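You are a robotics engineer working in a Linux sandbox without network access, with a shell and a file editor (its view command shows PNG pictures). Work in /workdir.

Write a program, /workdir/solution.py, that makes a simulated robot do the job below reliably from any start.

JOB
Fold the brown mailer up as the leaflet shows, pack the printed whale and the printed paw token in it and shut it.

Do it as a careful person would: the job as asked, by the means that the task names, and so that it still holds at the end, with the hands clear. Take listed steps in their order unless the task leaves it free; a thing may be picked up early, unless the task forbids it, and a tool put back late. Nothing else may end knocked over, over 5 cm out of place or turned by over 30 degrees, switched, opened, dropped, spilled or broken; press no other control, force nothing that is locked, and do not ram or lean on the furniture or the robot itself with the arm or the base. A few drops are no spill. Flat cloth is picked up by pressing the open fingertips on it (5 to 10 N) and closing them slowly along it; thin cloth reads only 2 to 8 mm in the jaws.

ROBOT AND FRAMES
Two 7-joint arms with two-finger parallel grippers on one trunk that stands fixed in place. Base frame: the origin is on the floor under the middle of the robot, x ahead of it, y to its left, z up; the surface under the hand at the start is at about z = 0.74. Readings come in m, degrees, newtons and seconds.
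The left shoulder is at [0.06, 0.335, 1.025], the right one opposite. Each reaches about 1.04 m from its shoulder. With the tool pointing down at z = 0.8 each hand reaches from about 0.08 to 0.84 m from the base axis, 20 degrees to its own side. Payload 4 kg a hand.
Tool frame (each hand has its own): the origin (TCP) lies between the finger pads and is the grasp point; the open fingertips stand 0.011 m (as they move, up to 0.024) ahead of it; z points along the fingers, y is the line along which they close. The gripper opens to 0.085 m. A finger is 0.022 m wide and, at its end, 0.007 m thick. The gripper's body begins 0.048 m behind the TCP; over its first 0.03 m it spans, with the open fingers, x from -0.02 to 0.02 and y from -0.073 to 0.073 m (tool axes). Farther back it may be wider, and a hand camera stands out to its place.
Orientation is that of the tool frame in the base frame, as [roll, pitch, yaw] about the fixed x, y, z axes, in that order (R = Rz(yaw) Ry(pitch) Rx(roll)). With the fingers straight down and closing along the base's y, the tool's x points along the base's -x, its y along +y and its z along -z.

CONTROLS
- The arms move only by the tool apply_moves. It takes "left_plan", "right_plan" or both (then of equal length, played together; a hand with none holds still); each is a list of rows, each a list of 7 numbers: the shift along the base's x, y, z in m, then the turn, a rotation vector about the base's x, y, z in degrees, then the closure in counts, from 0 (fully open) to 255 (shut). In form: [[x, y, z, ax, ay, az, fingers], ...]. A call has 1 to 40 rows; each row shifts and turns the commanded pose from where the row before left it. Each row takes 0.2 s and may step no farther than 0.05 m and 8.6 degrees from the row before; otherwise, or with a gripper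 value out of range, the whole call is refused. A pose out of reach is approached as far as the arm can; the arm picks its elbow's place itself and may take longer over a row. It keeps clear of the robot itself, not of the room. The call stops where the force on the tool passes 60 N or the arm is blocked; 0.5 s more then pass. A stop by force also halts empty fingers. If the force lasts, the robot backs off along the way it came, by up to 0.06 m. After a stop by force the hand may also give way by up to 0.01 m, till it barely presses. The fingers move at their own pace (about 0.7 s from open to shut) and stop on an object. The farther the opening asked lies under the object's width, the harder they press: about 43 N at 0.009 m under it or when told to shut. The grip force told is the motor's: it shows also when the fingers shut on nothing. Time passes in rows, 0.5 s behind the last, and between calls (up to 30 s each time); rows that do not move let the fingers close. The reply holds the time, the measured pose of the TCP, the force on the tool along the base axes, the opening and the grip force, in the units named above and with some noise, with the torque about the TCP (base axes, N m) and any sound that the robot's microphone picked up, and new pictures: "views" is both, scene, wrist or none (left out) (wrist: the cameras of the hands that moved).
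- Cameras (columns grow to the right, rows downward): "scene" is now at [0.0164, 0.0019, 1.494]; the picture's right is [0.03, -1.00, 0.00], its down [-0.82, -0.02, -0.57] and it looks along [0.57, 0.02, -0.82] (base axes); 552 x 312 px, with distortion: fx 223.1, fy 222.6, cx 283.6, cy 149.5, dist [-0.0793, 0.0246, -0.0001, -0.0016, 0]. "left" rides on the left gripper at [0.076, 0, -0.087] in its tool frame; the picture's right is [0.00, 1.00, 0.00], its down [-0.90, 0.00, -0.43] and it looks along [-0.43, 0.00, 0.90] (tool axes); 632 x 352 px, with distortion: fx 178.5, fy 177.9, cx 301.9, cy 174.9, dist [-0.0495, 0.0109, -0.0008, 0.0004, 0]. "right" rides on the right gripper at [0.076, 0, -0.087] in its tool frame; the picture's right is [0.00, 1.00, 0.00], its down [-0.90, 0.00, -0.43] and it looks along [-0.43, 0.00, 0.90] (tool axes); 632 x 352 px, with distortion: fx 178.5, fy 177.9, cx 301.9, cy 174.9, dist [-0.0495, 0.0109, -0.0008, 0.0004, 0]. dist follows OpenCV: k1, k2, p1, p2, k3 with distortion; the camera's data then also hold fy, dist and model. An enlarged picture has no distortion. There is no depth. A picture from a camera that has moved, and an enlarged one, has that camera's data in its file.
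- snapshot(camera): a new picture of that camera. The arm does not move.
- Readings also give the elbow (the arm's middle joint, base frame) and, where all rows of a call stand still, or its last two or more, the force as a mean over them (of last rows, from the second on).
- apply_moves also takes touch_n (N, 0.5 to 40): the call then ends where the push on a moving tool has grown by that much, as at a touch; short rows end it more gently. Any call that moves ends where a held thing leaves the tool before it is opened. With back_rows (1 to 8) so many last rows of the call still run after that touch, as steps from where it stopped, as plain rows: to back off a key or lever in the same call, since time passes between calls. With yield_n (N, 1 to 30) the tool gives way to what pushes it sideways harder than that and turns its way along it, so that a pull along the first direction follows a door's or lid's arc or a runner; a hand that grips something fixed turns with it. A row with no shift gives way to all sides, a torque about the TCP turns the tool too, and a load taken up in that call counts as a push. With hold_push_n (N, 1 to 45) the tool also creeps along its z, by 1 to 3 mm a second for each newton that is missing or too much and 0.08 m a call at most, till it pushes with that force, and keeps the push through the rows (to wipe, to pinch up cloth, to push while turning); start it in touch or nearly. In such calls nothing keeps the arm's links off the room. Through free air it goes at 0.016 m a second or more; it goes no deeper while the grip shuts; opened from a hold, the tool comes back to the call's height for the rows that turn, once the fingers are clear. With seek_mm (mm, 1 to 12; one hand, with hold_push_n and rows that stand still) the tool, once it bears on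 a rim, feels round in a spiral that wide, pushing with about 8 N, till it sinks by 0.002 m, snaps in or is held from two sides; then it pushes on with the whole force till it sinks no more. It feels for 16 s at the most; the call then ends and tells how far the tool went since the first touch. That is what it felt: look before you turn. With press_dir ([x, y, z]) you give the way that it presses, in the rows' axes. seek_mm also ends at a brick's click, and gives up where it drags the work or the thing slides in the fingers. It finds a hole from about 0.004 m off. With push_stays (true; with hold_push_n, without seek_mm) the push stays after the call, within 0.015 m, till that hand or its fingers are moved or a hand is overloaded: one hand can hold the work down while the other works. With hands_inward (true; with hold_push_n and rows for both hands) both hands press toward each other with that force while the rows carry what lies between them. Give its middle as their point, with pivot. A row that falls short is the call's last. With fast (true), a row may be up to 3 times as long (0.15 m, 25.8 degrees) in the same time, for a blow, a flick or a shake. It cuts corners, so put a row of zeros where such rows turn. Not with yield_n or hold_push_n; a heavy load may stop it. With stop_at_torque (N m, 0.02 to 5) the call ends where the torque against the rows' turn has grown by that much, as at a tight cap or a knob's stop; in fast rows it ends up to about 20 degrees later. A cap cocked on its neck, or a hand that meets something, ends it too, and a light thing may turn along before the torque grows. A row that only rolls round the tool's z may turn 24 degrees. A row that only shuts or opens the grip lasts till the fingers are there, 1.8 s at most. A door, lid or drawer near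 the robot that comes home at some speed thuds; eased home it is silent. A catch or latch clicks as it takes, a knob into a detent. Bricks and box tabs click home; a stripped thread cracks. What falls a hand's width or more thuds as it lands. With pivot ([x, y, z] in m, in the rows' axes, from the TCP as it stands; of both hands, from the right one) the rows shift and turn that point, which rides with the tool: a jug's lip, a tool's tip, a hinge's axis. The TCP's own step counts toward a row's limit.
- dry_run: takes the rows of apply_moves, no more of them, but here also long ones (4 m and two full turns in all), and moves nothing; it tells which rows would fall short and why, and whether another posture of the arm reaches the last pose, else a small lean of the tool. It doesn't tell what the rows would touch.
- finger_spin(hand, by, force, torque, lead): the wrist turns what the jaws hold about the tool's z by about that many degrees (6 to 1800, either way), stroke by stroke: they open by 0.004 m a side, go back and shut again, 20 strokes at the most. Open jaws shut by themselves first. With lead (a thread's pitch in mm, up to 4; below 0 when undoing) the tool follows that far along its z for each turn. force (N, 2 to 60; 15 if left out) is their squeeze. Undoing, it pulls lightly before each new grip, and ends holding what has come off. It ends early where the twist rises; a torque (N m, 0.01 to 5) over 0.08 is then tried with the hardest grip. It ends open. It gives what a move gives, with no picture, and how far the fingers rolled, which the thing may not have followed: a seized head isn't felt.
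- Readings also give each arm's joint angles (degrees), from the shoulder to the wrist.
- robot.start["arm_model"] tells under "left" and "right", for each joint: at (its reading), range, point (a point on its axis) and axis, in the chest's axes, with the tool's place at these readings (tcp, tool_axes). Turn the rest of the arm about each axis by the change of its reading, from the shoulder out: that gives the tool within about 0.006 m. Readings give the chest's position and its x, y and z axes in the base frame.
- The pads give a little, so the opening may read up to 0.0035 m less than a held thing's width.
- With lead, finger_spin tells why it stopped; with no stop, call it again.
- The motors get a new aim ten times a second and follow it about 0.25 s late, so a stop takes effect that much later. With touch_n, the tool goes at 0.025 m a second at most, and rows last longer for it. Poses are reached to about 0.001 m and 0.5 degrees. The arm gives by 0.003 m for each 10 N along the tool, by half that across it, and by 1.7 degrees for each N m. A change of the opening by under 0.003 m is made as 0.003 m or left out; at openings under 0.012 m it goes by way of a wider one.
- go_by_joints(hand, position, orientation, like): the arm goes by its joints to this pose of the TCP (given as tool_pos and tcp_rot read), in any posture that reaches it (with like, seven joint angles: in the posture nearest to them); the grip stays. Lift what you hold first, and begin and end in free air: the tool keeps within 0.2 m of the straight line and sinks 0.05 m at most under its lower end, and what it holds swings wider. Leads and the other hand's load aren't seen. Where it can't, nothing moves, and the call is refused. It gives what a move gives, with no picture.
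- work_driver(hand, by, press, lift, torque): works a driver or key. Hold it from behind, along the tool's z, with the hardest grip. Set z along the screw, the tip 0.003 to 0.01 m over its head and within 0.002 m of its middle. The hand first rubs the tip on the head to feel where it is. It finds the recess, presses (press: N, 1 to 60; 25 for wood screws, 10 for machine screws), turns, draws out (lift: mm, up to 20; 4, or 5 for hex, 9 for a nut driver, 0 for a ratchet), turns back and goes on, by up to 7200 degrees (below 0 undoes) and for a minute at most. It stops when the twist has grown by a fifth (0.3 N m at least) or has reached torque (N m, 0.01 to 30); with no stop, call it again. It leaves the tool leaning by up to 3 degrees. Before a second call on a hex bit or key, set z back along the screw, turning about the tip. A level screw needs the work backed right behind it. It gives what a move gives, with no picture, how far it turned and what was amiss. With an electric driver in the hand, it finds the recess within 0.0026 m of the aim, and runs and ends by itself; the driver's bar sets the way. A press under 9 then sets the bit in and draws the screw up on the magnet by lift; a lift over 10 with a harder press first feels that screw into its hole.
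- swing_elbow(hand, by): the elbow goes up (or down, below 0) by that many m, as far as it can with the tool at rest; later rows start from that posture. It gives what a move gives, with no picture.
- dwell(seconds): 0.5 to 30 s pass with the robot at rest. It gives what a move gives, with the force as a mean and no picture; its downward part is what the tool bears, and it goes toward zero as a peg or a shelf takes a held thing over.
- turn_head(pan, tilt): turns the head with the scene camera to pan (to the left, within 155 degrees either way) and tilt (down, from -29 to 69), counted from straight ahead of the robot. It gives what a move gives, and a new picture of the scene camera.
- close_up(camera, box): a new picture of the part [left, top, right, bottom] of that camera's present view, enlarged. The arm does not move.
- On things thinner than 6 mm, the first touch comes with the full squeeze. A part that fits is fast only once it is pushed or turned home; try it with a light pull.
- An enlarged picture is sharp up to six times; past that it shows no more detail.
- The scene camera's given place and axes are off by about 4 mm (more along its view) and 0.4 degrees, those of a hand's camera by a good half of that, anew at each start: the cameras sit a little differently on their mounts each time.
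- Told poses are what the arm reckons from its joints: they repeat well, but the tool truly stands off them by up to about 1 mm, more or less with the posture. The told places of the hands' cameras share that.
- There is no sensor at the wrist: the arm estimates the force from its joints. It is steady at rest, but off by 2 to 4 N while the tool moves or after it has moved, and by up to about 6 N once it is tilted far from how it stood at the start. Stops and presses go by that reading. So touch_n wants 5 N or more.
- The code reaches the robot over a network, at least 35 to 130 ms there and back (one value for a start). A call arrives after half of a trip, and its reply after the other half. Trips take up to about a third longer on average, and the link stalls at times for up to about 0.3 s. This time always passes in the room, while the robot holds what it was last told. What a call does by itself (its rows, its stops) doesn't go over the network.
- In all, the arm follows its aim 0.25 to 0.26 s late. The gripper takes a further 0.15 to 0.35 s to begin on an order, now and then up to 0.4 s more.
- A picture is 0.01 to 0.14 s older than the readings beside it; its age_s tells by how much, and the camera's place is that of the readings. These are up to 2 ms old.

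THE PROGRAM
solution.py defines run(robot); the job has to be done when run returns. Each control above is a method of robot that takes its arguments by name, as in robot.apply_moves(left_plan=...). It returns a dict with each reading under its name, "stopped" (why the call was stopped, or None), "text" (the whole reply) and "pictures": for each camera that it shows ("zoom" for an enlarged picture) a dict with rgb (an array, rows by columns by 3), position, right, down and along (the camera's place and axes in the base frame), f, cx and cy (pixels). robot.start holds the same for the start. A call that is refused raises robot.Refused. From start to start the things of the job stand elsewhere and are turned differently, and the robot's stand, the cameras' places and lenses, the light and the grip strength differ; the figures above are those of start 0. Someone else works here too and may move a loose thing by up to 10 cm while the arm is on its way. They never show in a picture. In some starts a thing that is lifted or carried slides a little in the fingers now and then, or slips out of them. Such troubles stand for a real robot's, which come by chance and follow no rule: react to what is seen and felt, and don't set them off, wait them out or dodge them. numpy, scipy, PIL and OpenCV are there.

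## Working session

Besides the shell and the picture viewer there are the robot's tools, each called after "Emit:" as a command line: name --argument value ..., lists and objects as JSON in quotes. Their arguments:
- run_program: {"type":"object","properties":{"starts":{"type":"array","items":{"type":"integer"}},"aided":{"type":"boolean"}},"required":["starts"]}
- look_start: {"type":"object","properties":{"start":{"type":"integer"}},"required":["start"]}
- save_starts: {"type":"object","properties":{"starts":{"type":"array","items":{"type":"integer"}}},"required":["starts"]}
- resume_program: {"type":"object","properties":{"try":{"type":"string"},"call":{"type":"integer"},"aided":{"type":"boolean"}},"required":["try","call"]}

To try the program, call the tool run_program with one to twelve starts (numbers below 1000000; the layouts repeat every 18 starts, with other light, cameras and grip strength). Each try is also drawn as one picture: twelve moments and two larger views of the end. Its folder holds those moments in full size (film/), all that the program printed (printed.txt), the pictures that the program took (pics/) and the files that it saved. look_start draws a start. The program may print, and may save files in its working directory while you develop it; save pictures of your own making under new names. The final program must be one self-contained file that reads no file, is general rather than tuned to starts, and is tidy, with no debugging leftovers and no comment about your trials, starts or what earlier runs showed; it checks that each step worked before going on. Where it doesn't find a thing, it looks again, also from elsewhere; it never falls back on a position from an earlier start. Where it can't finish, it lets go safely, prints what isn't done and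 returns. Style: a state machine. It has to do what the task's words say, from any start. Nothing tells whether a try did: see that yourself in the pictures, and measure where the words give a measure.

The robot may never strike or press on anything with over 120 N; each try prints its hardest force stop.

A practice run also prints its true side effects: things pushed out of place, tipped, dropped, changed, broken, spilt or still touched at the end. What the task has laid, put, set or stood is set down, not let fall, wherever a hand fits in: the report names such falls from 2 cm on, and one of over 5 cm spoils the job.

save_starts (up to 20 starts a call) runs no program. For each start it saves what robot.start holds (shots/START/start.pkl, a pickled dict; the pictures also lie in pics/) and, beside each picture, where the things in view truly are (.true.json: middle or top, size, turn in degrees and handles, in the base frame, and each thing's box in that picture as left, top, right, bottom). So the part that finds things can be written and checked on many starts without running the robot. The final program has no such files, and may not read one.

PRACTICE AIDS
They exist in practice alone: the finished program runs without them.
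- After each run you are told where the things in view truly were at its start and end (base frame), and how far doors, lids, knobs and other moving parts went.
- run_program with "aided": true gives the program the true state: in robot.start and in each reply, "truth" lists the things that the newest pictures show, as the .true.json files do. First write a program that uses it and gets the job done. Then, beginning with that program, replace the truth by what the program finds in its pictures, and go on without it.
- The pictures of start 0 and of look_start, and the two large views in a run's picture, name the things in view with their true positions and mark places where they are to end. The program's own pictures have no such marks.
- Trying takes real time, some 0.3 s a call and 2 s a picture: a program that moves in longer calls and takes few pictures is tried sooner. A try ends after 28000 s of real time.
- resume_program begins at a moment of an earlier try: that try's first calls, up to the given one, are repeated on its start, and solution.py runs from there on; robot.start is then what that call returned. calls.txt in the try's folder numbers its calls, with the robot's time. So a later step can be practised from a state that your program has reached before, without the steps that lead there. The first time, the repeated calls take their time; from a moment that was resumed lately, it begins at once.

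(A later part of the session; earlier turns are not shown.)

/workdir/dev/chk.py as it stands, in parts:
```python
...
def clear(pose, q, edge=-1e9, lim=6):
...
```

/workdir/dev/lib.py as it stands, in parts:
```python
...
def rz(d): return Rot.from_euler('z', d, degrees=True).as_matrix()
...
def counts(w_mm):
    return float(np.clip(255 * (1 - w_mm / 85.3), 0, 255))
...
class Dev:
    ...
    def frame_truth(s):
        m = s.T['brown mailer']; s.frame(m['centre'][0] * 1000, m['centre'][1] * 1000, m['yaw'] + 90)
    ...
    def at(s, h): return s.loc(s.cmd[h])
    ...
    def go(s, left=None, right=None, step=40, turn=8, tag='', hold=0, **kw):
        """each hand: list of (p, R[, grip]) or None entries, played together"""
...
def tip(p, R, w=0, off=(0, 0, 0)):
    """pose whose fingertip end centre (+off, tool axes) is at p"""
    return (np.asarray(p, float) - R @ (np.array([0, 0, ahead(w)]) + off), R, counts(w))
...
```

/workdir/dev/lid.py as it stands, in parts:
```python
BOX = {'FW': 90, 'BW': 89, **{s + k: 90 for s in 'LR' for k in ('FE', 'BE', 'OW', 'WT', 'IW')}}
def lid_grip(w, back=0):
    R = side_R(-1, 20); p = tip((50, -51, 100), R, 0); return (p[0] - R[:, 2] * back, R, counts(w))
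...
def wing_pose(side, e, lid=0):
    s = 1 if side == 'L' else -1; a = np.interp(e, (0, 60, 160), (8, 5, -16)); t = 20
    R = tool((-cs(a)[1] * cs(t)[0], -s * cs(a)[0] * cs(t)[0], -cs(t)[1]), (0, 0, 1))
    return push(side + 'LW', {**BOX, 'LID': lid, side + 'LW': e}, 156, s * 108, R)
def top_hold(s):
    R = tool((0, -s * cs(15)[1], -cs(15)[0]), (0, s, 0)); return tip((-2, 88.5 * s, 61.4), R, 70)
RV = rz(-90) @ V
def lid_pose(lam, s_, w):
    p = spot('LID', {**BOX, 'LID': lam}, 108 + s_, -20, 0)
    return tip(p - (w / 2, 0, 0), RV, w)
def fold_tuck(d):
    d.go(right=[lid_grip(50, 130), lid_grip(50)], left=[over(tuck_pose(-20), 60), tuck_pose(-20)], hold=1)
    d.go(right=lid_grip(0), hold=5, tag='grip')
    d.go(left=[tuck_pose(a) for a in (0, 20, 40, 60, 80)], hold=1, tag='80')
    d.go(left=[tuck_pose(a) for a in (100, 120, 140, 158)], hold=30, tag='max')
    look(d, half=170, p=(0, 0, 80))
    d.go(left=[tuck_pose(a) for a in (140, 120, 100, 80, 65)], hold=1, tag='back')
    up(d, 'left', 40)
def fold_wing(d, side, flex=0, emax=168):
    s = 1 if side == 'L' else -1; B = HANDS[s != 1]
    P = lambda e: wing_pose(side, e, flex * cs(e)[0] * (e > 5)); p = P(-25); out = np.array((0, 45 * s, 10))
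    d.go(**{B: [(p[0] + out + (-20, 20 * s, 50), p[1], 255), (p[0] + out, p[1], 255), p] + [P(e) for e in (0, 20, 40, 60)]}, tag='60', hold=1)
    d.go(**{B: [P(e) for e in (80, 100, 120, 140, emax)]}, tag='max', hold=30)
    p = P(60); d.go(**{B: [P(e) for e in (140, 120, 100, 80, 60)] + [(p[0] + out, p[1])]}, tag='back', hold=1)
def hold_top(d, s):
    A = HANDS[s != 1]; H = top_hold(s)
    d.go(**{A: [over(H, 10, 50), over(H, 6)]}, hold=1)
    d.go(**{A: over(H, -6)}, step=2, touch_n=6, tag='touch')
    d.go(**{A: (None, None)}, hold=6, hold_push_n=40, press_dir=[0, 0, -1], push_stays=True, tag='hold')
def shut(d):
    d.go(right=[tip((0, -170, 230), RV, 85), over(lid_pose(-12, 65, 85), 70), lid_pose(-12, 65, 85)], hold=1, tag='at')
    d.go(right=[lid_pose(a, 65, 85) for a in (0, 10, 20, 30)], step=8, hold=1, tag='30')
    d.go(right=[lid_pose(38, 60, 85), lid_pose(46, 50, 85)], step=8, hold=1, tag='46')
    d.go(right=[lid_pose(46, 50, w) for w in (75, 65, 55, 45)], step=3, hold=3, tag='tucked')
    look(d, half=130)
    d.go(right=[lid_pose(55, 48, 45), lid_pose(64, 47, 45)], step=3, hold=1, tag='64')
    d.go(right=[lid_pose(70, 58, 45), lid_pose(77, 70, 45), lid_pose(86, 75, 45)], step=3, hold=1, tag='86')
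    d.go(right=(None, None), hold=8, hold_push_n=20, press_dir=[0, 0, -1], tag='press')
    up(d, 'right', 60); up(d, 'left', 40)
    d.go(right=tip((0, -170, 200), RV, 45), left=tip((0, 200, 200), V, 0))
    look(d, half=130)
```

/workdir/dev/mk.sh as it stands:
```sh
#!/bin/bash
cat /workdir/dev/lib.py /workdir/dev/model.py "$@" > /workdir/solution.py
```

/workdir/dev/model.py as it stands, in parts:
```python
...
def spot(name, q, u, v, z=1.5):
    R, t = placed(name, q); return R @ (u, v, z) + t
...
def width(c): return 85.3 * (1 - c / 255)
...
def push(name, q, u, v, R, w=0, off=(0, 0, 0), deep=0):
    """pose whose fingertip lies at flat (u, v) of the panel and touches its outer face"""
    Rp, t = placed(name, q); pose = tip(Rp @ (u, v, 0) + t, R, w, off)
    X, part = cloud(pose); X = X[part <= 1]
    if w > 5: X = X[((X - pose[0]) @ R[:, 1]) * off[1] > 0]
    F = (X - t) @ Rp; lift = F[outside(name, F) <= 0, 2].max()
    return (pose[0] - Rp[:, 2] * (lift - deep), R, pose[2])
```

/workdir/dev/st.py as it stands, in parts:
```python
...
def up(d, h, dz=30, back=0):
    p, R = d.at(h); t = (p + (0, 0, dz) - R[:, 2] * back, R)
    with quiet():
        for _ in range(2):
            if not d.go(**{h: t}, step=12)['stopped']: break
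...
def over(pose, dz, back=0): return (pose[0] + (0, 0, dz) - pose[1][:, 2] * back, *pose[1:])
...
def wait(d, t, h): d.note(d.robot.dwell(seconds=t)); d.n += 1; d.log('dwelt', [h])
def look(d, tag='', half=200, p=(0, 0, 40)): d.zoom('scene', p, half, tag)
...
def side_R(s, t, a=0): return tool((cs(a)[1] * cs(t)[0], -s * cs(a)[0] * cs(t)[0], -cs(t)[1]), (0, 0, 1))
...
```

```bash
cd /workdir; sed -i 's/108 + s_, -20, 0)/108 + s_, -36, 0)/' dev/lid.py
cat > dev/e27.py <<'E'
def main(d):
    d.frame_truth(); d.guard = 10
    H = top_hold(1)
    d.go(left=[tip((0,215,200),rz(90)@V,70), tip((0,215,200),rz(180)@V,70), tip((0,215,200),rz(270)@V,70)], tag='turned')
    hold_top(d,1)
    fold_wing(d,'R',flex=9)
    look(d,half=170,p=(0,0,80))
    shut(d)
E
bash dev/mk.sh dev/st.py dev/lid.py dev/e27.py
```

```text
(no output)
```

Emit:
resume_program --try "033_start0" --call 193 --aided true

```text
start 0: the program ran to its end; ended at 460 s after 22 calls; force stops 0; side effects: none; picture: runs/034_start0/film.png
truly, at the start (base frame, m): brown mailer middle [0.54, -0.032, 0.741], turned -79.0 degrees; printed whale middle [0.546, 0.302, 0.748], turned 154.0 degrees; brown mailer inside top [0.544, -0.031, 0.743], turned -79.0 degrees; printed paw token middle [0.565, -0.351, 0.748], turned -108.0 degrees; brown mailer left inner wall middle [0.506, 0.142, 0.741], turned to -0.0 degrees (shut 90.0, open 0.0); brown mailer right front ear middle [0.484, -0.146, 0.741], turned to -0.0 degrees (shut 90.0, open 0.0); brown mailer right inner wall middle [0.575, -0.206, 0.741], turned to -0.0 degrees (shut 90.0, open 0.0); brown mailer right wall top middle [0.569, -0.175, 0.741], turned to -0.0 degrees (shut 90.0, open 0.0); brown mailer left wall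 top middle [0.512, 0.111, 0.741], turned to -0.0 degrees (shut 90.0, open 0.0); brown mailer left front ear middle [0.445, 0.052, 0.741], turned to -0.0 degrees (shut 90.0, open 0.0); brown mailer right outer wall middle [0.562, -0.143, 0.741], turned to -0.0 degrees (shut 90.0, open 0.0); brown mailer left outer wall middle [0.518, 0.079, 0.741], turned to -0.0 degrees (shut 90.0, open 0.0); brown mailer left back ear middle [0.596, 0.082, 0.741], turned to 0.0 degrees (shut 90.0, open 0.0); brown mailer right back ear middle [0.635, -0.116, 0.741], turned to 0.0 degrees (shut 90.0, open 0.0); brown mailer front wall middle [0.464, -0.047, 0.741], turned to 0.0 degrees (shut 90.0, open 0.0); shipping box middle [0.688, -0.338, 0.77], turned 87.0 degrees
truly, at the end (base frame, m): brown mailer middle [0.476, -0.019, 0.741], turned -90.0 degrees; printed whale middle [0.546, 0.302, 0.748], turned 154.0 degrees; brown mailer inside top [0.48, -0.019, 0.743], turned -90.0 degrees; printed paw token middle [0.565, -0.351, 0.748], turned -108.0 degrees; brown mailer right wall top middle [0.477, -0.099, 0.8], turned to 93.6 degrees (shut 90.0, open 0.0); brown mailer right lid wing middle [0.473, -0.087, 0.8], turned to 100.2 degrees (shut 90.0, open 0.0); brown mailer right outer wall middle [0.477, -0.103, 0.771], turned to 89.5 degrees (shut 90.0, open 0.0); brown mailer right inner wall middle [0.477, -0.095, 0.771], turned to 85.7 degrees (shut 90.0, open 0.0); brown mailer left wall top middle [0.475, 0.061, 0.8], turned to 94.0 degrees (shut 90.0, open 0.0); brown mailer right front ear middle [0.448, -0.099, 0.77], turned to 89.4 degrees (shut 90.0, open 0.0); brown mailer right back ear middle [0.504, -0.099, 0.769], turned to 89.4 degrees (shut 90.0, open 0.0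); brown mailer left lid wing middle [0.472, 0.05, 0.799], turned to 96.8 degrees (shut 90.0, open 0.0); brown mailer lid middle [0.48, -0.019, 0.819], turned to 65.9 degrees (shut 90.0, open 0.0); brown mailer tuck flap middle [0.433, -0.019, 0.812], turned to 104.9 degrees (shut 90.0, open 0.0); brown mailer left outer wall middle [0.475, 0.065, 0.771], turned to 89.5 degrees (shut 90.0, open 0.0); brown mailer left inner wall middle [0.476, 0.057, 0.771], turned to 85.3 degrees (shut 90.0, open 0.0)
truly, parts that move: brown mailer left inner wall turns from 90 (shut) to 0 (open) degrees: -0 at the start, -0 to 85.3 on the way, 85.3 at the end; brown mailer right front ear turns from 90 (shut) to 0 (open) degrees: -0 at the start, -0 to 89.4 on the way, 89.4 at the end; brown mailer right inner wall turns from 90 (shut) to 0 (open) degrees: -0 at the start, -0 to 85.7 on the way, 85.7 at the end; brown mailer right wall top turns from 90 (shut) to 0 (open) degrees: -0 at the start, -0 to 93.7 on the way, 93.6 at the end; brown mailer left wall top turns from 90 (shut) to 0 (open) degrees: -0 at the start, -0 to 94.1 on the way, 94 at the end; brown mailer left front ear turns from 90 (shut) to 0 (open) degrees: -0 at the start, -0 to 90 on the way, 89.4 at the end; brown mailer right outer wall turns from 90 (shut) to 0 (open) degrees: -0 at the start, -0 to 89.6 on the way, 89.5 at the end; brown mailer left outer wall turns from 90 (shut) to 0 (open) degrees: -0 at the start, -0 to 90.4 on the way, 89.5 at the end
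max | R [ 37.1 -60.9 118.9] e[-0.1 -0.6  0.3] 0.2d F[-1.1  0.  -2.5] w0.0  > LBE=90.0 LFE=90.0 LIW=85.2 LLW=96.8 LOW=90.4 LWT=94.1 LID=-6.5 RBE=89.4 RIW=85.7 RLW=171.7 RWT=93.6 TF=91.3 | M [-0. -1.  1.] yaw 1.0 tilt 0
#7 t433 back | R [  21.5 -164.9  125.4] e[-0.2 -0.7  0.4] 0.4d F[ 0.2 -1.  -0.9] w0.0  > BW=88.8 FW=90.0 LBE=90.0 LFE=90.0 LIW=85.2 LLW=96.8 LOW=90.4 LWT=94.1 LID=-1.4 RLW=100.4 RWT=93.6 TF=91.2 | M [-0. -1.  1.] yaw 1.0 tilt 0
#9 zoom scene   > BW=88.8 FW=90.0 LBE=90.0 LFE=90.0 LIW=85.2 LLW=96.8 LOW=90.4 LWT=94.1 LID=-1.4 RLW=100.4 ROW=89.5 RWT=93.6 | M [-0. -1.  1.] yaw 1.0 tilt 0
#10 t437 at | R [ 23.3 -36.5 135.6] e[-0.3 -0.5  1.4] 0.2d F[1.5 0.2 1.9] w85.3  > BW=88.9 FW=90.0 LBE=90.0 LFE=90.0 LIW=85.2 LLW=96.8 LOW=90.4 LWT=94.1 LID=-1.4 RLW=100.4 RWT=93.6 TF=91.2 | M [-0. -1.  1.] yaw 1.0 tilt 0
#11 t440 30 | R [-22.5 -36.8 131.2] e[ 0.1 -0.8  2.5] 0.2d F[4.1 0.2 3.5] w85.3  > FW=90.0 LBE=90.0 LFE=90.0 LIW=85.2 LLW=96.8 LOW=90.4 LWT=94.1 LID=23.6 RIW=85.7 RLW=100.3 RWT=93.6 TF=91.2 | M [-0. -1.  1.] yaw 1.0 tilt 0
#12 t441 46 | R [-27.  -35.8 111. ] e[-0.3  0.2  3.4] 0.2d F[2.3 1.4 5.7] w85.3  > FW=90.0 LBE=90.0 LFE=90.0 LIW=85.2 LLW=96.8 LOW=90.4 LWT=94.1 LID=37.8 RFE=89.4 RLW=100.3 RWT=93.6 TF=91.1 | M [-0. -1.  1.] yaw 0.0 tilt 0
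#13 t444 tucked | R [ -7.6 -36.7 121. ] e[-0.9 -0.7  2.2] 0.1d F[-1.   1.2  3.1] w43.6  > LBE=90.0 LFE=90.0 LIW=85.2 LLW=96.8 LOW=90.4 LWT=94.1 LID=40.0 RIW=85.7 RLW=100.3 ROW=89.6 RWT=93.6 TF=116.0 | M [-0. -1.  1.] yaw 0.0 tilt 0
#14 zoom scene   > LBE=90.0 LFE=90.0 LIW=85.2 LLW=96.8 LOW=90.4 LWT=94.1 LID=40.0 RIW=85.7 RLW=100.3 ROW=89.6 RWT=93.6 TF=116.0 | M [-0. -1.  1.] yaw 0.0 tilt 0
#15 t446 64 | R [-14.7 -36.6 108.8] e[-1.1 -0.6  3.8] 0.3d F[-0.6  0.   6.9] w43.6  > LBE=90.0 LFE=90.0 LIW=85.2 LLW=96.8 LOW=90.4 LWT=94.1 LID=55.9 RFE=89.4 RIW=85.7 RLW=100.3 RWT=93.6 TF=116.0 | M [-0. -1.  1.] yaw 0.0 tilt 0
#16 t450 86 | R [-47.7 -36.8  92. ] e[-0.7 -0.8  1.6] 0.1d F[2.9 1.7 2.7] w46.4  > FW=90.0 LBE=90.0 LFE=90.0 LIW=85.2 LLW=96.8 LOW=90.4 LWT=94.1 LID=81.6 RFE=89.4 RLW=100.3 RWT=93.6 TF=98.0 | M [-0. -1.  1.] yaw 0.0 tilt 0
#17 t452 press | R [-40.3 -36.7  76. ] e[0. 0. 0.] 0.0d F[ 7.5 -2.3 18. ] w46.4  > FW=89.2 LBE=90.0 LFE=90.0 LIW=85.2 LLW=96.8 LOW=90.4 LWT=94.1 LID=91.5 RFE=89.4 RLW=100.3 RWT=93.6 TF=91.7 | M [-0. -1.  1.] yaw 0.0 tilt 0
#22 zoom scene   > LIW=85.3 LLW=96.8 LOW=89.5 LWT=94.0 LID=65.9 RBE=89.4 RFE=89.4 RIW=85.7 RLW=100.2 ROW=89.5 RWT=93.6 TF=104.9 | M [-0. -1.  1.] yaw 0.0 tilt 0
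```

```bash
cd /workdir; head -8 runs/034_start0/printed.txt | cut -c1-260; python3 dev/sheet.py 034 2 1.2 -4; cat runs/034_start0/calls.txt | tail -23; python3 - <<'E'
import json
j=json.load(open('/workdir/shots/0/pics/000_scene.true.json'))
for t in (j if isinstance(j,list) else j['things']):
    if 'lid' in t['name'] or 'tuck' in t['name'] or t['name']=='brown mailer': print(t)
E
```

```text
#1 t414 turned | L [  0.3 214.4 215.4] e[ 0.3 -0.6 -0.8] 0.3d F[1.6 0.3 0.2] w69.8  > BW=89.9 LLW=96.9 LOW=89.5 LWT=94.1 LID=0.6 RBE=89.4 RFE=89.4 RIW=85.7 ROW=89.5 RWT=93.6 TF=91.3 | M [0. 0. 1.] yaw 1.0 tilt 0
#3 t418 touch | L [-1.5 92.1 76.5] e[0. 0. 0.] 0.0d F[0.5 2.1 3.3] w69.8 STOP touch  > BW=89.9 FW=90.0 LBE=89.4 LFE=89.4 LIW=85.2 LLW=96.9 LOW=89.5 LWT=94.1 LID=0.6 RWT=93.6 TF=91.3 | M [0. 0. 1.] yaw 1.0 tilt 0
#4 t419 hold | L [-0.2 90.9 74.1] e[0. 0. 0.] 0.0d F[-3.1  6.  39.9] w74.5  > BW=89.9 FW=90.0 LBE=90.0 LFE=90.0 LIW=85.2 LLW=96.9 LOW=90.4 LWT=94.1 LID=0.6 RWT=93.6 TF=91.3 | M [0. 0. 1.] yaw 1.0 tilt 0
#5 t422 60 | R [  21.  -120.3  115.5] e[-0.7 -1.1  0.5] 0.1d F[ 4.6 -2.4  0.3] w0.0  > LBE=90.0 LFE=90.0 LIW=85.2 LLW=96.9 LOW=90.4 LWT=94.1 LID=7.6 RBE=89.4 RIW=85.7 RLW=46.2 ROW=89.6 RWT=93.6 | M [-1. -1.  2.] yaw 0.0 tilt 1
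#6 t430 max | R [ 37.1 -60.9 118.9] e[-0.1 -0.6  0.3] 0.2d F[-1.1  0.  -2.5] w0.0  > LBE=90.0 LFE=90.0 LIW=85.2 LLW=96.8 LOW=90.4 LWT=94.1 LID=-6.5 RBE=89.4 RIW=85.7 RLW=171.7 RWT=93.6 TF=91.3 | M [-0. -1.  1.] yaw 1.0 tilt 0
#7 t433 back | R [  21.5 -164.9  125.4] e[-0.2 -0.7  0.4] 0.4d F[ 0.2 -1.  -0.9] w0.0  > BW=88.8 FW=90.0 LBE=90.0 LFE=90.0 LIW=85.2 LLW=96.8 LOW=90.4 LWT=94.1 LID=-1.4 RLW=100.4 RWT=93.6 TF=91.2 | M [-0. -1.  1.] yaw 1.0 tilt 0
#9 zoom scene   > BW=88.8 FW=90.0 LBE=90.0 LFE=90.0 LIW=85.2 LLW=96.8 LOW=90.4 LWT=94.1 LID=-1.4 RLW=100.4 ROW=89.5 RWT=93.6 | M [-0. -1.  1.] yaw 1.0 tilt 0
#10 t437 at | R [ 23.3 -36.5 135.6] e[-0.3 -0.5  1.4] 0.2d F[1.5 0.2 1.9] w85.3  > BW=88.9 FW=90.0 LBE=90.0 LFE=90.0 LIW=85.2 LLW=96.8 LOW=90.4 LWT=94.1 LID=-1.4 RLW=100.4 RWT=93.6 TF=91.2 | M [-0. -1.  1.] yaw 1.0 tilt 0
/workdir/runs/034_start0 4
193 405.8 s close_up
194 413.6 s apply_moves
195 415.6 s apply_moves
196 417.5 s apply_moves
197 419.4 s apply_moves
198 422.0 s apply_moves
199 430.4 s apply_moves
200 432.6 s apply_moves
201 432.6 s snapshot
202 432.7 s close_up
203 437.3 s apply_moves
204 439.6 s apply_moves
205 441.2 s apply_moves
206 444.2 s apply_moves
207 444.3 s close_up
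208 446.3 s apply_moves
209 450.1 s apply_moves
210 452.4 s apply_moves
211 454.0 s apply_moves
212 455.3 s apply_moves
213 456.3 s apply_moves
214 459.4 s apply_moves
215 459.5 s close_up
{'name': 'brown mailer', 'centre': [0.54, -0.032, 0.741], 'size': [0.166, 0.098, 0.003], 'yaw': -79.0, 'tilt': 0, 'foot_top_z': [0.74, 0.743], 'box': [274, 137, 318, 162]}
```

View /workdir/tmp/sheet.png

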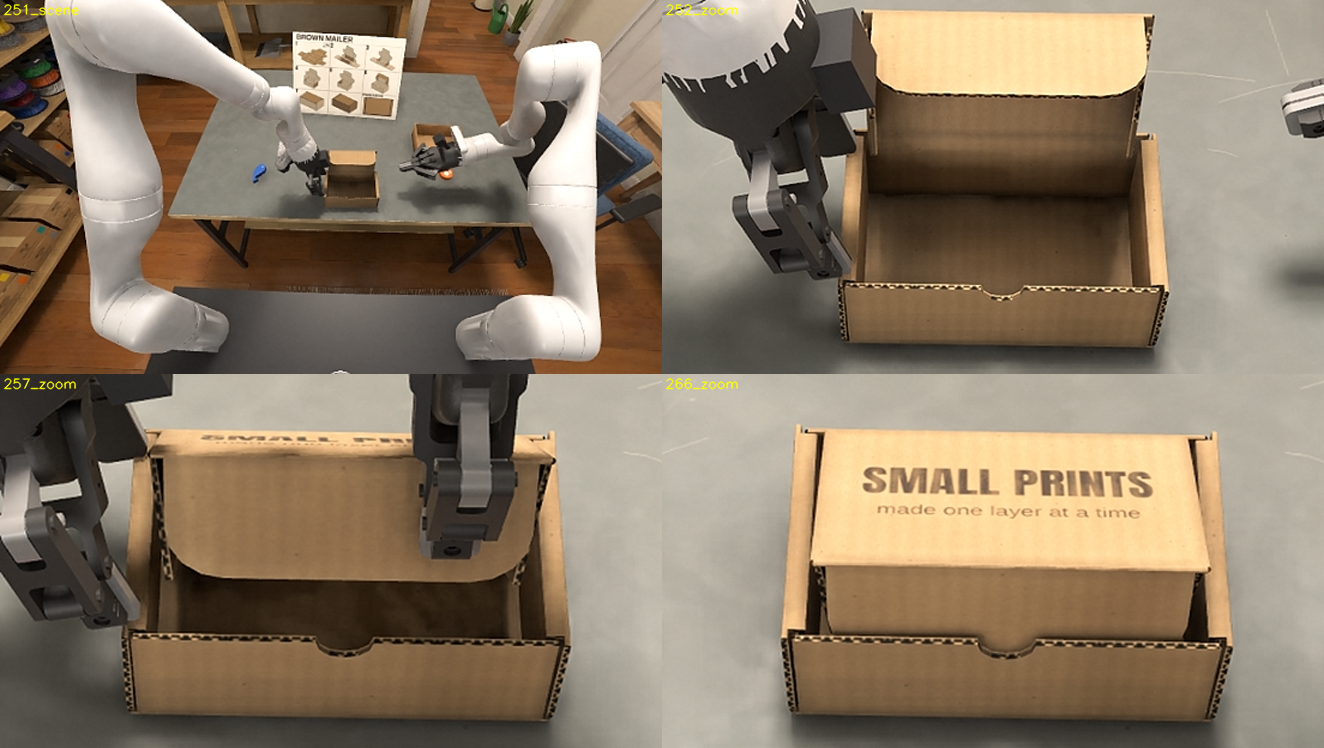

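View /workdir/tmp/leaf.png

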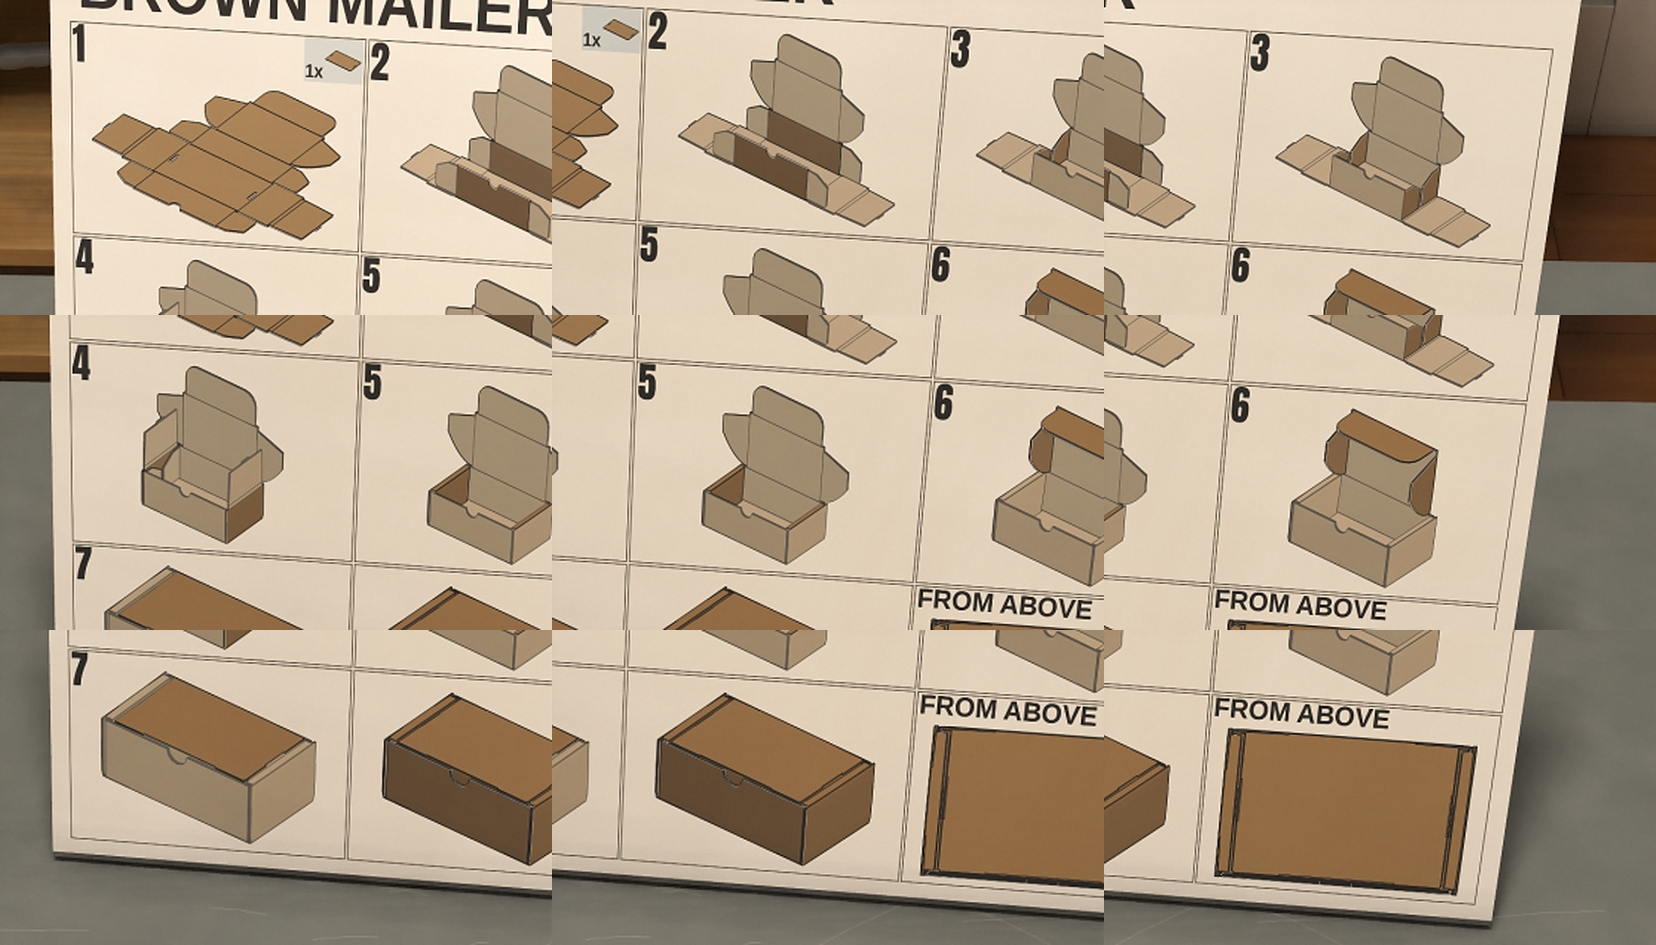

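```bash
cd /workdir; cat > dev/e28.py <<'E'
def main(d):
    d.frame_truth(); d.guard = 10
    P = lambda lam: push('LID', {**BOX, 'LID': lam}, 188, 0, V)
    d.go(right=[tip((-25,-60,170),V,0), over(P(64),20)], hold=2)
    d.go(right=[P(a) for a in (66,72,78,84)], step=3, hold=1, tag='84')
    d.go(right=[P(a) for a in (87,90)], step=1.5, hold=2, tag='90')
    for n in (5, 12, 25, 40):
        d.go(right=(None, None), hold=8, hold_push_n=n, press_dir=[0, 0, -1], push_stays=True, tag=f'press {n}')
    look(d, half=120)
    wait(d, 30, 'right')
    for a in (88, 85, 80, 75, 70, 60):
        d.go(right=P(a), step=1.5, hold=4, tag=f'up {a}')
    look(d, half=120)
E
bash dev/mk.sh dev/st.py dev/lid.py dev/e28.py
```

```text
(no output)
```

Emit:
resume_program --try "034_start0" --call 215 --aided true

```text
start 0: the program ran to its end; ended at 527 s after 17 calls; force stops 0; side effects: none; picture: runs/035_start0/film.png
truly, at the start (base frame, m): brown mailer middle [0.54, -0.032, 0.741], turned -79.0 degrees; printed whale middle [0.546, 0.302, 0.748], turned 154.0 degrees; brown mailer inside top [0.544, -0.031, 0.743], turned -79.0 degrees; printed paw token middle [0.565, -0.351, 0.748], turned -108.0 degrees; brown mailer left inner wall middle [0.506, 0.142, 0.741], turned to -0.0 degrees (shut 90.0, open 0.0); brown mailer right front ear middle [0.484, -0.146, 0.741], turned to -0.0 degrees (shut 90.0, open 0.0); brown mailer right inner wall middle [0.575, -0.206, 0.741], turned to -0.0 degrees (shut 90.0, open 0.0); brown mailer right wall top middle [0.569, -0.175, 0.741], turned to -0.0 degrees (shut 90.0, open 0.0); brown mailer left wall top middle [0.512, 0.111, 0.741], turned to -0.0 degrees (shut 90.0, open 0.0); brown mailer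 left front ear middle [0.445, 0.052, 0.741], turned to -0.0 degrees (shut 90.0, open 0.0); brown mailer right outer wall middle [0.562, -0.143, 0.741], turned to -0.0 degrees (shut 90.0, open 0.0); brown mailer left outer wall middle [0.518, 0.079, 0.741], turned to -0.0 degrees (shut 90.0, open 0.0); brown mailer left back ear middle [0.596, 0.082, 0.741], turned to 0.0 degrees (shut 90.0, open 0.0); brown mailer right back ear middle [0.635, -0.116, 0.741], turned to 0.0 degrees (shut 90.0, open 0.0); brown mailer front wall middle [0.464, -0.047, 0.741], turned to 0.0 degrees (shut 90.0, open 0.0); shipping box middle [0.688, -0.338, 0.77], turned 87.0 degrees
truly, at the end (base frame, m): brown mailer middle [0.478, -0.018, 0.741], turned -90.0 degrees; printed whale middle [0.546, 0.302, 0.748], turned 154.0 degrees; brown mailer inside top [0.482, -0.018, 0.743], turned -90.0 degrees; printed paw token middle [0.565, -0.351, 0.748], turned -108.0 degrees; brown mailer lid middle [0.479, -0.018, 0.81], turned to 77.3 degrees (shut 90.0, open 0.0); brown mailer tuck flap middle [0.432, -0.018, 0.794], turned to 100.0 degrees (shut 90.0, open 0.0); brown mailer front wall middle [0.428, -0.018, 0.771], turned to 89.3 degrees (shut 90.0, open 0.0); brown mailer right lid wing middle [0.475, -0.086, 0.789], turned to 100.2 degrees (shut 90.0, open 0.0); brown mailer left lid wing middle [0.475, 0.052, 0.789], turned to 96.7 degrees (shut 90.0, open 0.0); brown mailer right wall top middle [0.478, -0.098, 0.8], turned to 93.6 degrees (shut 90.0, open 0.0); brown mailer left wall top middle [0.477, 0.062, 0.8], turned to 94.0 degrees (shut 90.0, open 0.0); brown mailer back wall middle [0.526, -0.018, 0.771], turned to 91.1 degrees (shut 90.0, open 0.0); brown mailer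 right inner wall middle [0.478, -0.094, 0.771], turned to 85.7 degrees (shut 90.0, open 0.0); brown mailer left inner wall middle [0.477, 0.059, 0.771], turned to 85.3 degrees (shut 90.0, open 0.0); brown mailer right front ear middle [0.45, -0.098, 0.77], turned to 89.4 degrees (shut 90.0, open 0.0); brown mailer left front ear middle [0.449, 0.062, 0.77], turned to 89.4 degrees (shut 90.0, open 0.0)
truly, parts that move: brown mailer left inner wall turns from 90 (shut) to 0 (open) degrees: -0 at the start, -0 to 85.3 on the way, 85.3 at the end; brown mailer right front ear turns from 90 (shut) to 0 (open) degrees: -0 at the start, -0 to 89.4 on the way, 89.4 at the end; brown mailer right inner wall turns from 90 (shut) to 0 (open) degrees: -0 at the start, -0 to 85.7 on the way, 85.7 at the end; brown mailer right wall top turns from 90 (shut) to 0 (open) degrees: -0 at the start, -0 to 93.6 on the way, 93.6 at the end; brown mailer left wall top turns from 90 (shut) to 0 (open) degrees: -0 at the start, -0 to 94.1 on the way, 94 at the end; brown mailer left front ear turns from 90 (shut) to 0 (open) degrees: -0 at the start, -0 to 89.4 on the way, 89.4 at the end; brown mailer right outer wall turns from 90 (shut) to 0 (open) degrees: -0 at the start, -0 to 89.6 on the way, 89.5 at the end; brown mailer left outer wall turns from 90 (shut) to 0 (open) degrees: -0 at the start, -0 to 90.4 on the way, 89.5 at the end
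] 0.0d F[-2.7 -1.1 12. ] w0.0  > BW=91.3 FW=89.2 LFE=89.4 LIW=85.3 LLW=96.8 LWT=94.0 LID=91.5 RFE=89.4 RIW=85.7 RLW=100.2 RWT=93.6 TF=90.6 | M [0. 0. 1.] yaw 0.0 tilt 0
#6 t478 press 25 | R [-30.3  -0.6  81.5] e[0. 0. 0.] 0.0d F[-6.  -3.3 24. ] w0.0  > BW=91.3 FW=89.2 LFE=89.4 LIW=85.3 LLW=96.8 LWT=94.0 LID=91.5 RFE=89.4 RIW=85.7 RLW=100.2 RWT=93.6 TF=90.6 | M [0. 0. 1.] yaw 0.0 tilt 0
#7 t480 press 40 | R [-30.3  -0.6  81.3] e[0. 0. 0.] 0.0d F[-10.3  -6.8  39. ] w0.0  > BW=91.4 FW=89.2 LFE=89.4 LIW=85.3 LLW=96.8 LWT=94.0 LID=91.5 RFE=89.4 RIW=85.7 RLW=100.2 RWT=93.6 TF=90.5 | M [0. 0. 1.] yaw 0.0 tilt 0
#9 zoom scene   > BW=91.4 FW=89.2 LFE=89.4 LIW=85.3 LLW=96.8 LWT=94.0 LID=91.5 RFE=89.4 RIW=85.7 RLW=100.2 RWT=93.6 TF=90.5 | M [0. 0. 1.] yaw 0.0 tilt 0
#10 t511 dwelt | R [-29.6   0.   81.4] e[0.7 0.6 0.1] 0.2d F[-9.2 -5.8 38.6] w0.0  > BW=91.3 FW=89.1 LFE=89.4 LIW=85.3 LLW=96.8 LWT=94.0 LID=91.5 RFE=89.4 RIW=85.7 RLW=100.2 RWT=93.6 TF=89.8 | M [1. 1. 1.] yaw 0.0 tilt 0
#11 t514 up 88 | R [-29.4   0.2  81.7] e[ 0.4  0.2 -9.3] 0.4d F[-5.9 -3.5 22.5] w0.0  > BW=91.3 FW=89.2 LFE=89.4 LIW=85.3 LLW=96.8 LWT=94.0 LID=91.5 RFE=89.4 RIW=85.7 RLW=100.2 RWT=93.6 TF=89.8 | M [1. 1. 1.] yaw 0.0 tilt 0
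#12 t516 up 85 | R [-29.2   0.6  82.3] e[  0.1   0.6 -13.4] 0.5d F[-3.4 -1.7 12.7] w0.0  > BW=91.3 FW=89.2 LFE=89.4 LIW=85.3 LLW=96.8 LWT=94.0 LID=91.5 RFE=89.4 RIW=85.7 RLW=100.2 RWT=93.6 TF=89.8 | M [1. 1. 1.] yaw 0.0 tilt 0
#13 t518 up 80 | R [-27.8  -0.2  85.2] e[  0.   -0.2 -18.3] 0.7d F[-0.7  0.2  1.6] w0.0  > BW=91.2 FW=89.2 LFE=89.4 LIW=85.3 LLW=96.8 LWT=94.0 LID=89.4 RFE=89.4 RIW=85.7 RLW=100.2 RWT=93.6 TF=90.2 | M [2. 1. 1.] yaw 0.0 tilt 0
#14 t521 up 75 | R [-25.6  -0.3  92.7] e[  0.   -0.3 -18.4] 0.7d F[-0.2  0.3 -0.2] w0.0  > BW=91.2 FW=89.3 LFE=89.4 LIW=85.3 LLW=96.8 LWT=94.0 LID=84.1 RFE=89.4 RIW=85.7 RLW=100.2 RWT=93.6 TF=95.1 | M [2. 1. 1.] yaw 0.0 tilt 0
#15 t524 up 70 | R [-22.2   0.2  99.8] e[  0.5   0.2 -18.7] 0.7d F[1.2 2.  0.9] w0.0  > BW=91.1 FW=89.3 LFE=89.4 LIW=85.3 LLW=96.7 LWT=94.0 LID=79.1 RFE=89.4 RIW=85.7 RLW=100.2 RWT=93.6 TF=98.8 | M [2. 1. 1.] yaw 0.0 tilt 0
#16 t527 up 60 | R [-14.6   0.5 112.4] e[  0.3   0.5 -19.7] 0.7d F[ 1.2 -0.9 -0.1] w0.0  > BW=91.1 FW=89.3 LFE=89.4 LIW=85.3 LLW=96.7 LWT=94.0 LID=77.3 RFE=89.4 RIW=85.7 RLW=100.2 RWT=93.6 TF=100.0 | M [2. 1. 1.] yaw 0.0 tilt 0
#17 zoom scene   > BW=91.1 FW=89.3 LFE=89.4 LIW=85.3 LLW=96.7 LWT=94.0 LID=77.3 RFE=89.4 RIW=85.7 RLW=100.2 RWT=93.6 TF=100.0 | M [2. 1. 1.] yaw 0.0 tilt 0
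```

```bash
cd /workdir; python3 - <<'E'
s=open('dev/lid.py').read()
s=s.replace("def fold_tuck(d):","def fold_tuck(d, tmax=116):")
s=s.replace("for a in (100, 120, 140, 158)], hold=30, tag='max')\n    look(d, half=170, p=(0, 0, 80))","for a in (100, tmax)], hold=1, tag='max')")
s=s.replace("for a in (140, 120, 100, 80, 65)], hold=1, tag='back')\n    up(d, 'left', 40)","for a in (100, 80, 60, 40)], hold=1, tag='back')\n    up(d, 'left', 40)")
s=s.replace("(80, 100, 120, 140, emax)], tag","(80, 100, 120, emax)], tag").replace("(80, 100, 120, 140, emax)]}","(80, 100, 120, emax)]}").replace("(140, 120, 100, 80, 60)] + [(p[0] + out","(120, 100, 80, 60)] + [(p[0] + out")
i=s.index('def shut(d)')
s=s[:i]+'''SB = {**BOX, 'BW': 91.3}
def jaws(lam, a, t=None, w=85):
    q = {**SB, 'LID': lam, 'TF': t or 90}; p = spot('LID', q, 202.5 - a, -36, 0)
    if t:
        A, B = spot('TF', q, 202.5, -36, 0), spot('TF', q, 255, -36, 0); f = (p[2] - A[2]) / (B[2] - A[2])
        w = p[0] - (A + min(f, 1) * (B - A))[0]
    return tip(p - (w / 2, 0, 0), RV, w)
OPEN = ((0, 27), (12, 27), (24, 27), (36, 27), (48, 27))
TUCK = ((48, 30, 72), (48, 36, 82), (48, 42, 94), (48, 46, 105), (48, 47, 116))
def shut(d, t=10):
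    d.go(right=[tip((0, -170, 250), RV, 85), over(jaws(-10, 27), 75), jaws(-10, 27)], hold=1, tag='at')
    d.go(right=[jaws(*a) for a in OPEN], step=8, hold=1, tag='48')
    d.go(right=jaws(48, 27, 62), step=3, hold=3)
    d.go(right=[jaws(*a) for a in TUCK], step=2, hold=3, tag='tucked')
    look(d, half=130)
    w = width(d.grip['right'])
    d.go(right=[jaws(56, 47, w=w), jaws(66, 47, w=w)], step=3, hold=1, tag='66')
    d.go(right=[jaws(72, 36, w=w), jaws(79, 24, w=w), jaws(87, 19, w=w), jaws(94, 19, w=w)], step=3, hold=1, tag='94')
    wait(d, t, 'right')
    d.go(right=[jaws(a, 19, w=w) for a in (90, 85, 80, 70)], step=1, hold=1, tag='release')
    up(d, 'right', 60); up(d, 'left', 40)
    d.go(right=tip((0, -170, 200), RV, 45), left=over(d.at('left'), 40, 60))
    look(d, half=130)
'''
open('dev/lid.py','w').write(s)
E
cat > tmp/c10.py <<'E'
exec(open('/workdir/dev/chk.py').read()); exec(open('/workdir/dev/st.py').read()); exec(open('/workdir/dev/lid.py').read())
q={**SB,'TF':65,'LLW':92,'RLW':92}
for a in ((-10,27),)+OPEN+((48,27,62),)+TUCK:
    P=jaws(*a); Q={**q,'LID':max(a[0],0),'TF':a[2] if len(a)>2 else 65}
    print(a,P[0],round(width(P[2])),clear(P,Q,lim=9),'tip',spot('TF',Q,255,0)[[0,2]])
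for e in (-25,0,60,120,150): P=wing_pose('L',e); print('wing',e,clear(P,{**BOX,'TF':65,'LLW':e},lim=8))
E
python3 tmp/c10.py
cat > dev/e29.py <<'E'
def main(d):
    d.frame_truth(); d.guard = 10
    d.go(right=tip((20,-220,170),side_R(-1,50),50), left=[tip((-20,120,260),V,0),tip((60,0,260),V,0)])
    fold_tuck(d)
    d.go(left=tip((20,150,260),side_R(1,60),0))
    fold_wing(d,'L',emax=140)
    d.go(right=(None,None,counts(40)),hold=3); d.go(right=lid_grip(40,110),tag='let go')
    d.go(left=[tip((0,215,200),rz(90)@V,70), tip((0,215,200),rz(180)@V,70), tip((0,215,200),rz(270)@V,70)])
    d.frame_truth()
    hold_top(d,1)
    fold_wing(d,'R',flex=9,emax=148)
    shut(d)
E
bash dev/mk.sh dev/st.py dev/lid.py dev/e29.py
```

```text
(-10, 27) [ 16.9 -36.  137.6] 85 {} tip [ -2.6 176.1]
(0, 27) [  5.1 -36.  138.7] 85 {'LID:pad': 0, 'TF:pad': 2} tip [ -2.6 176.1]
(12, 27) [ -8.9 -36.  137.2] 85 {'LID:pad': 0, 'TF:pad': 7} tip [-25.5 163.1]
(24, 27) [-22.3 -36.  132.8] 85 {'LID:pad': 0} tip [-45.2 145.6]
(36, 27) [-34.5 -36.  125.8] 85 {'LID:pad': 0} tip [-60.9 124.5]
(48, 27) [-45.  -36.  116.3] 85 {'LID:pad': 0} tip [-71.8 100.5]
(48, 27, 62) [-36.4 -36.  122.5] 68 {'LID:pad': 0, 'TF:pad': 0} tip [-72.9 103. ]
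(48, 30, 72) [-28.7 -36.  123.3] 57 {'LID:pad': 0, 'TF:pad': 0} tip [-68.8  94.8]
(48, 36, 82) [-23.7 -36.  119.6] 56 {'LID:pad': 0, 'TF:pad': 0} tip [-63.4  87.5]
(48, 42, 94) [-18.3 -36.  116. ] 54 {'LID:pad': 0, 'TF:pad': 0} tip [-55.4  80. ]
(48, 46, 105) [-13.8 -36.  114. ] 51 {'LID:pad': 0, 'TF:pad': 0} tip [-46.7  74.8]
(48, 47, 116) [-10.3 -36.  114.3] 46 {'LID:pad': 0, 'TF:pad': 0} tip [-37.3  71.3]
wing -25 {'LLW:back': 0}
wing 0 {'LLW:back': 0}
wing 60 {'LLW:pad': 0}
wing 120 {'LLW:pad': 0}
wing 150 {'LLW:pad': 0}
```

Emit:
resume_program --try "033_start0" --call 177 --aided true

```text
start 0: the program ran to its end; ended at 461 s after 31 calls; force stops 0; side effects: order box lid is still touched; order box flap is still touched; order box left dust is still touched; order box left side is still touched; picture: runs/036_start0/film.png
truly, at the start (base frame, m): brown mailer middle [0.54, -0.032, 0.741], turned -79.0 degrees; printed whale middle [0.546, 0.302, 0.748], turned 154.0 degrees; brown mailer inside top [0.544, -0.031, 0.743], turned -79.0 degrees; printed paw token middle [0.565, -0.351, 0.748], turned -108.0 degrees; brown mailer left inner wall middle [0.506, 0.142, 0.741], turned to -0.0 degrees (shut 90.0, open 0.0); brown mailer right front ear middle [0.484, -0.146, 0.741], turned to -0.0 degrees (shut 90.0, open 0.0); brown mailer right inner wall middle [0.575, -0.206, 0.741], turned to -0.0 degrees (shut 90.0, open 0.0); brown mailer right wall top middle [0.569, -0.175, 0.741], turned to -0.0 degrees (shut 90.0, open 0.0); brown mailer left wall top middle [0.512, 0.111, 0.741], turned to -0.0 degrees (shut 90.0, open 0.0); brown mailer left front ear middle [0.445, 0.052, 0.741], turned to -0.0 degrees (shut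 90.0, open 0.0); brown mailer right outer wall middle [0.562, -0.143, 0.741], turned to -0.0 degrees (shut 90.0, open 0.0); brown mailer left outer wall middle [0.518, 0.079, 0.741], turned to -0.0 degrees (shut 90.0, open 0.0); brown mailer left back ear middle [0.596, 0.082, 0.741], turned to 0.0 degrees (shut 90.0, open 0.0); brown mailer right back ear middle [0.635, -0.116, 0.741], turned to 0.0 degrees (shut 90.0, open 0.0); brown mailer front wall middle [0.464, -0.047, 0.741], turned to 0.0 degrees (shut 90.0, open 0.0); shipping box middle [0.688, -0.338, 0.77], turned 87.0 degrees
truly, at the end (base frame, m): brown mailer middle [0.412, -0.017, 0.746], turned -106.0 degrees; printed whale middle [0.546, 0.302, 0.748], turned 154.0 degrees; brown mailer inside top [0.416, -0.018, 0.747], turned -106.0 degrees; printed paw token middle [0.565, -0.351, 0.748], turned -108.0 degrees; brown mailer right lid wing middle [0.42, -0.09, 0.856], turned to 86.7 degrees (shut 90.0, open 0.0); brown mailer tuck flap middle [0.442, -0.019, 0.884], turned to 125.6 degrees (shut 90.0, open 0.0); brown mailer left wall top middle [0.436, 0.062, 0.8], turned to 92.7 degrees (shut 90.0, open 0.0); brown mailer left outer wall middle [0.436, 0.064, 0.771], turned to 90.4 degrees (shut 90.0, open 0.0); brown mailer left inner wall middle [0.434, 0.057, 0.772], turned to 86.6 degrees (shut 90.0, open 0.0); brown mailer lid middle [0.461, -0.026, 0.852], turned to -0.7 degrees (shut 90.0, open 0.0); brown mailer left lid wing middle [0.463, 0.052, 0.848], turned to 80.0 degrees (shut 90.0, open 0.0); brown mailer left front ear middle [0.409, 0.069, 0.77], turned to 90.0 degrees (shut 90.0, open 0.0); brown mailer right wall top middle [0.39, -0.091, 0.808], turned to 93.5 degrees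 (shut 90.0, open 0.0); brown mailer back wall middle [0.46, -0.029, 0.775], turned to 89.9 degrees (shut 90.0, open 0.0); brown mailer right back ear middle [0.417, -0.1, 0.778], turned to 89.4 degrees (shut 90.0, open 0.0); brown mailer right inner wall middle [0.391, -0.089, 0.779], turned to 85.8 degrees (shut 90.0, open 0.0)
truly, parts that move: brown mailer left inner wall turns from 90 (shut) to 0 (open) degrees: -0 at the start, -0 to 86.6 on the way, 86.6 at the end; brown mailer right front ear turns from 90 (shut) to 0 (open) degrees: -0 at the start, -0 to 89.4 on the way, 89.4 at the end; brown mailer right inner wall turns from 90 (shut) to 0 (open) degrees: -0 at the start, -0 to 85.8 on the way, 85.8 at the end; brown mailer right wall top turns from 90 (shut) to 0 (open) degrees: -0 at the start, -0 to 93.7 on the way, 93.5 at the end; brown mailer left wall top turns from 90 (shut) to 0 (open) degrees: -0 at the start, -0 to 95.2 on the way, 92.7 at the end; brown mailer left front ear turns from 90 (shut) to 0 (open) degrees: -0 at the start, -0 to 90 on the way, 90 at the end; brown mailer right outer wall turns from 90 (shut) to 0 (open) degrees: -0 at the start, -0 to 89.6 on the way, 89.6 at the end; brown mailer left outer wall turns from 90 (shut) to 0 (open) degrees: -0 at the start, -0 to 90.4 on the way, 90.4 at the end
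 w0.0  > LBE=90.0 LIW=85.2 LLW=82.1 LOW=90.4 LWT=94.1 LID=-4.1 RBE=89.4 RIW=85.7 RLW=150.8 ROW=89.5 RWT=93.6 TF=48.4 | M [ 1. -1.  1.] yaw 1.0 tilt 0
#20 t421 back | R [  22.2 -165.1  126. ] e[ 0.5 -0.9  1. ] 0.6d F[ 1.4 -1.1 -1.1] w0.0  > BW=89.5 FW=90.0 LBE=90.0 LIW=85.2 LLW=82.1 LOW=90.4 LWT=94.1 LID=-1.3 RBE=89.4 RLW=86.7 ROW=89.5 RWT=93.6 | M [ 1. -1.  1.] yaw 1.0 tilt 0
#21 t424 at | R [ 17.5 -36.5 138.4] e[ 0.6 -0.5  0.8] 0.5d F[1.  0.5 2.1] w85.3  > BW=89.5 FW=90.0 LBE=90.0 LIW=85.2 LLW=82.1 LOW=90.4 LWT=94.1 LID=-0.7 RIW=85.7 RLW=86.7 RWT=93.6 TF=55.9 | M [ 1. -1.  1.] yaw 1.0 tilt 0
#22 t427 48 | R [-34.2 -37.8 129. ] e[10.9 -1.8 12.7] 2.7d F[11.8 -1.8 19.2] w85.7  > FW=90.0 LBE=89.5 LIW=84.7 LLW=84.9 LOW=90.0 LWT=95.2 LID=29.0 RIW=85.7 RLW=86.7 ROW=89.6 RWT=93.6 TF=39.7 | M [-2.1 -3.   1. ] yaw -2.0 tilt 0
#24 t434 tucked | R [  3.3 -38.7 132.1] e[13.6 -2.7 17.8] 4.6d F[11.3 -2.3 24.3] w57.6  > FW=90.0 LBE=90.0 LIW=85.6 LLW=82.2 LOW=90.4 LWT=94.2 LID=11.1 RIW=85.7 RLW=86.8 ROW=89.6 RWT=93.6 TF=100.8 | M [-2.1 -3.   1. ] yaw -2.0 tilt 0
#26 zoom scene   > LBE=90.0 LFE=90.0 LIW=85.6 LLW=82.2 LOW=90.4 LWT=94.2 LID=11.1 RIW=85.7 RLW=86.8 ROW=89.6 RWT=93.6 TF=100.8 | M [-2.1 -3.   1. ] yaw -2.0 tilt 0
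#27 t436 66 | R [ -1.4 -38.4 127.1] e[17.2 -2.4 25.2] 6.0d F[12.1 -4.  36.8] w59.0  > LBE=90.0 LFE=90.0 LIW=85.6 LLW=82.2 LOW=90.4 LWT=94.2 LID=15.5 RIW=85.7 RLW=86.8 ROW=89.6 RWT=93.6 TF=100.6 | M [-2.1 -3.   1. ] yaw -2.0 tilt 0
#28 t440 94 | R [-44.6 -36.3  94.2] e[ 6.  -0.3 17.5] 5.0d F[-4.4 -5.8 31.8] w86.8  > FW=90.0 LBE=90.0 LFE=90.0 LIW=85.6 LLW=88.7 LOW=90.4 LWT=94.2 LID=59.6 RFE=89.4 RLW=88.2 RWT=93.6 TF=37.4 | M [-2.1 -3.   1. ] yaw -2.0 tilt 0
#29 t451 dwelt | R [-44.2 -36.4  94.1] e[ 6.4 -0.4 17.4] 5.0d F[-3.7 -6.  31.6] w86.8  > FW=90.0 LBE=90.0 LFE=90.0 LIW=85.6 LLW=88.7 LOW=90.4 LWT=94.2 LID=59.9 RFE=89.4 RLW=88.2 RWT=93.6 TF=37.1 | M [-2.1 -3.   1. ] yaw -2.0 tilt 0
#30 t458 release | R [-29.9 -37.6 116.3] e[16.5 -1.6  8.5] 5.1d F[21.   2.9  6.1] w74.2  > FW=90.0 LBE=90.0 LFE=90.0 LIW=85.6 LLW=88.1 LOW=90.4 LWT=94.1 LID=34.5 RIW=85.7 RLW=86.8 RWT=93.6 TF=73.1 | M [-6.1 -3.9  1. ] yaw -4.0 tilt 0
#31 t461 ABORT | R [-43.3 -39.5 137.9] e[0. 0. 0.] 0.0d F[ 2.1 -0.7 -2.1] w50.4 STOP stopped in row 3 (left hand): the held thing left the tool; the commanded pose is now the measured one  > BW=90.0 LBE=90.0 LFE=90.0 LIW=86.6 LLW=80.0 LOW=90.4 LWT=92.7 LID=-0.7 RBE=89.4 RLW=86.7 RWT=93.5 TF=125.6 | M [-62.    3.1   6. ] yaw -16.0 tilt 3
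aborted
```

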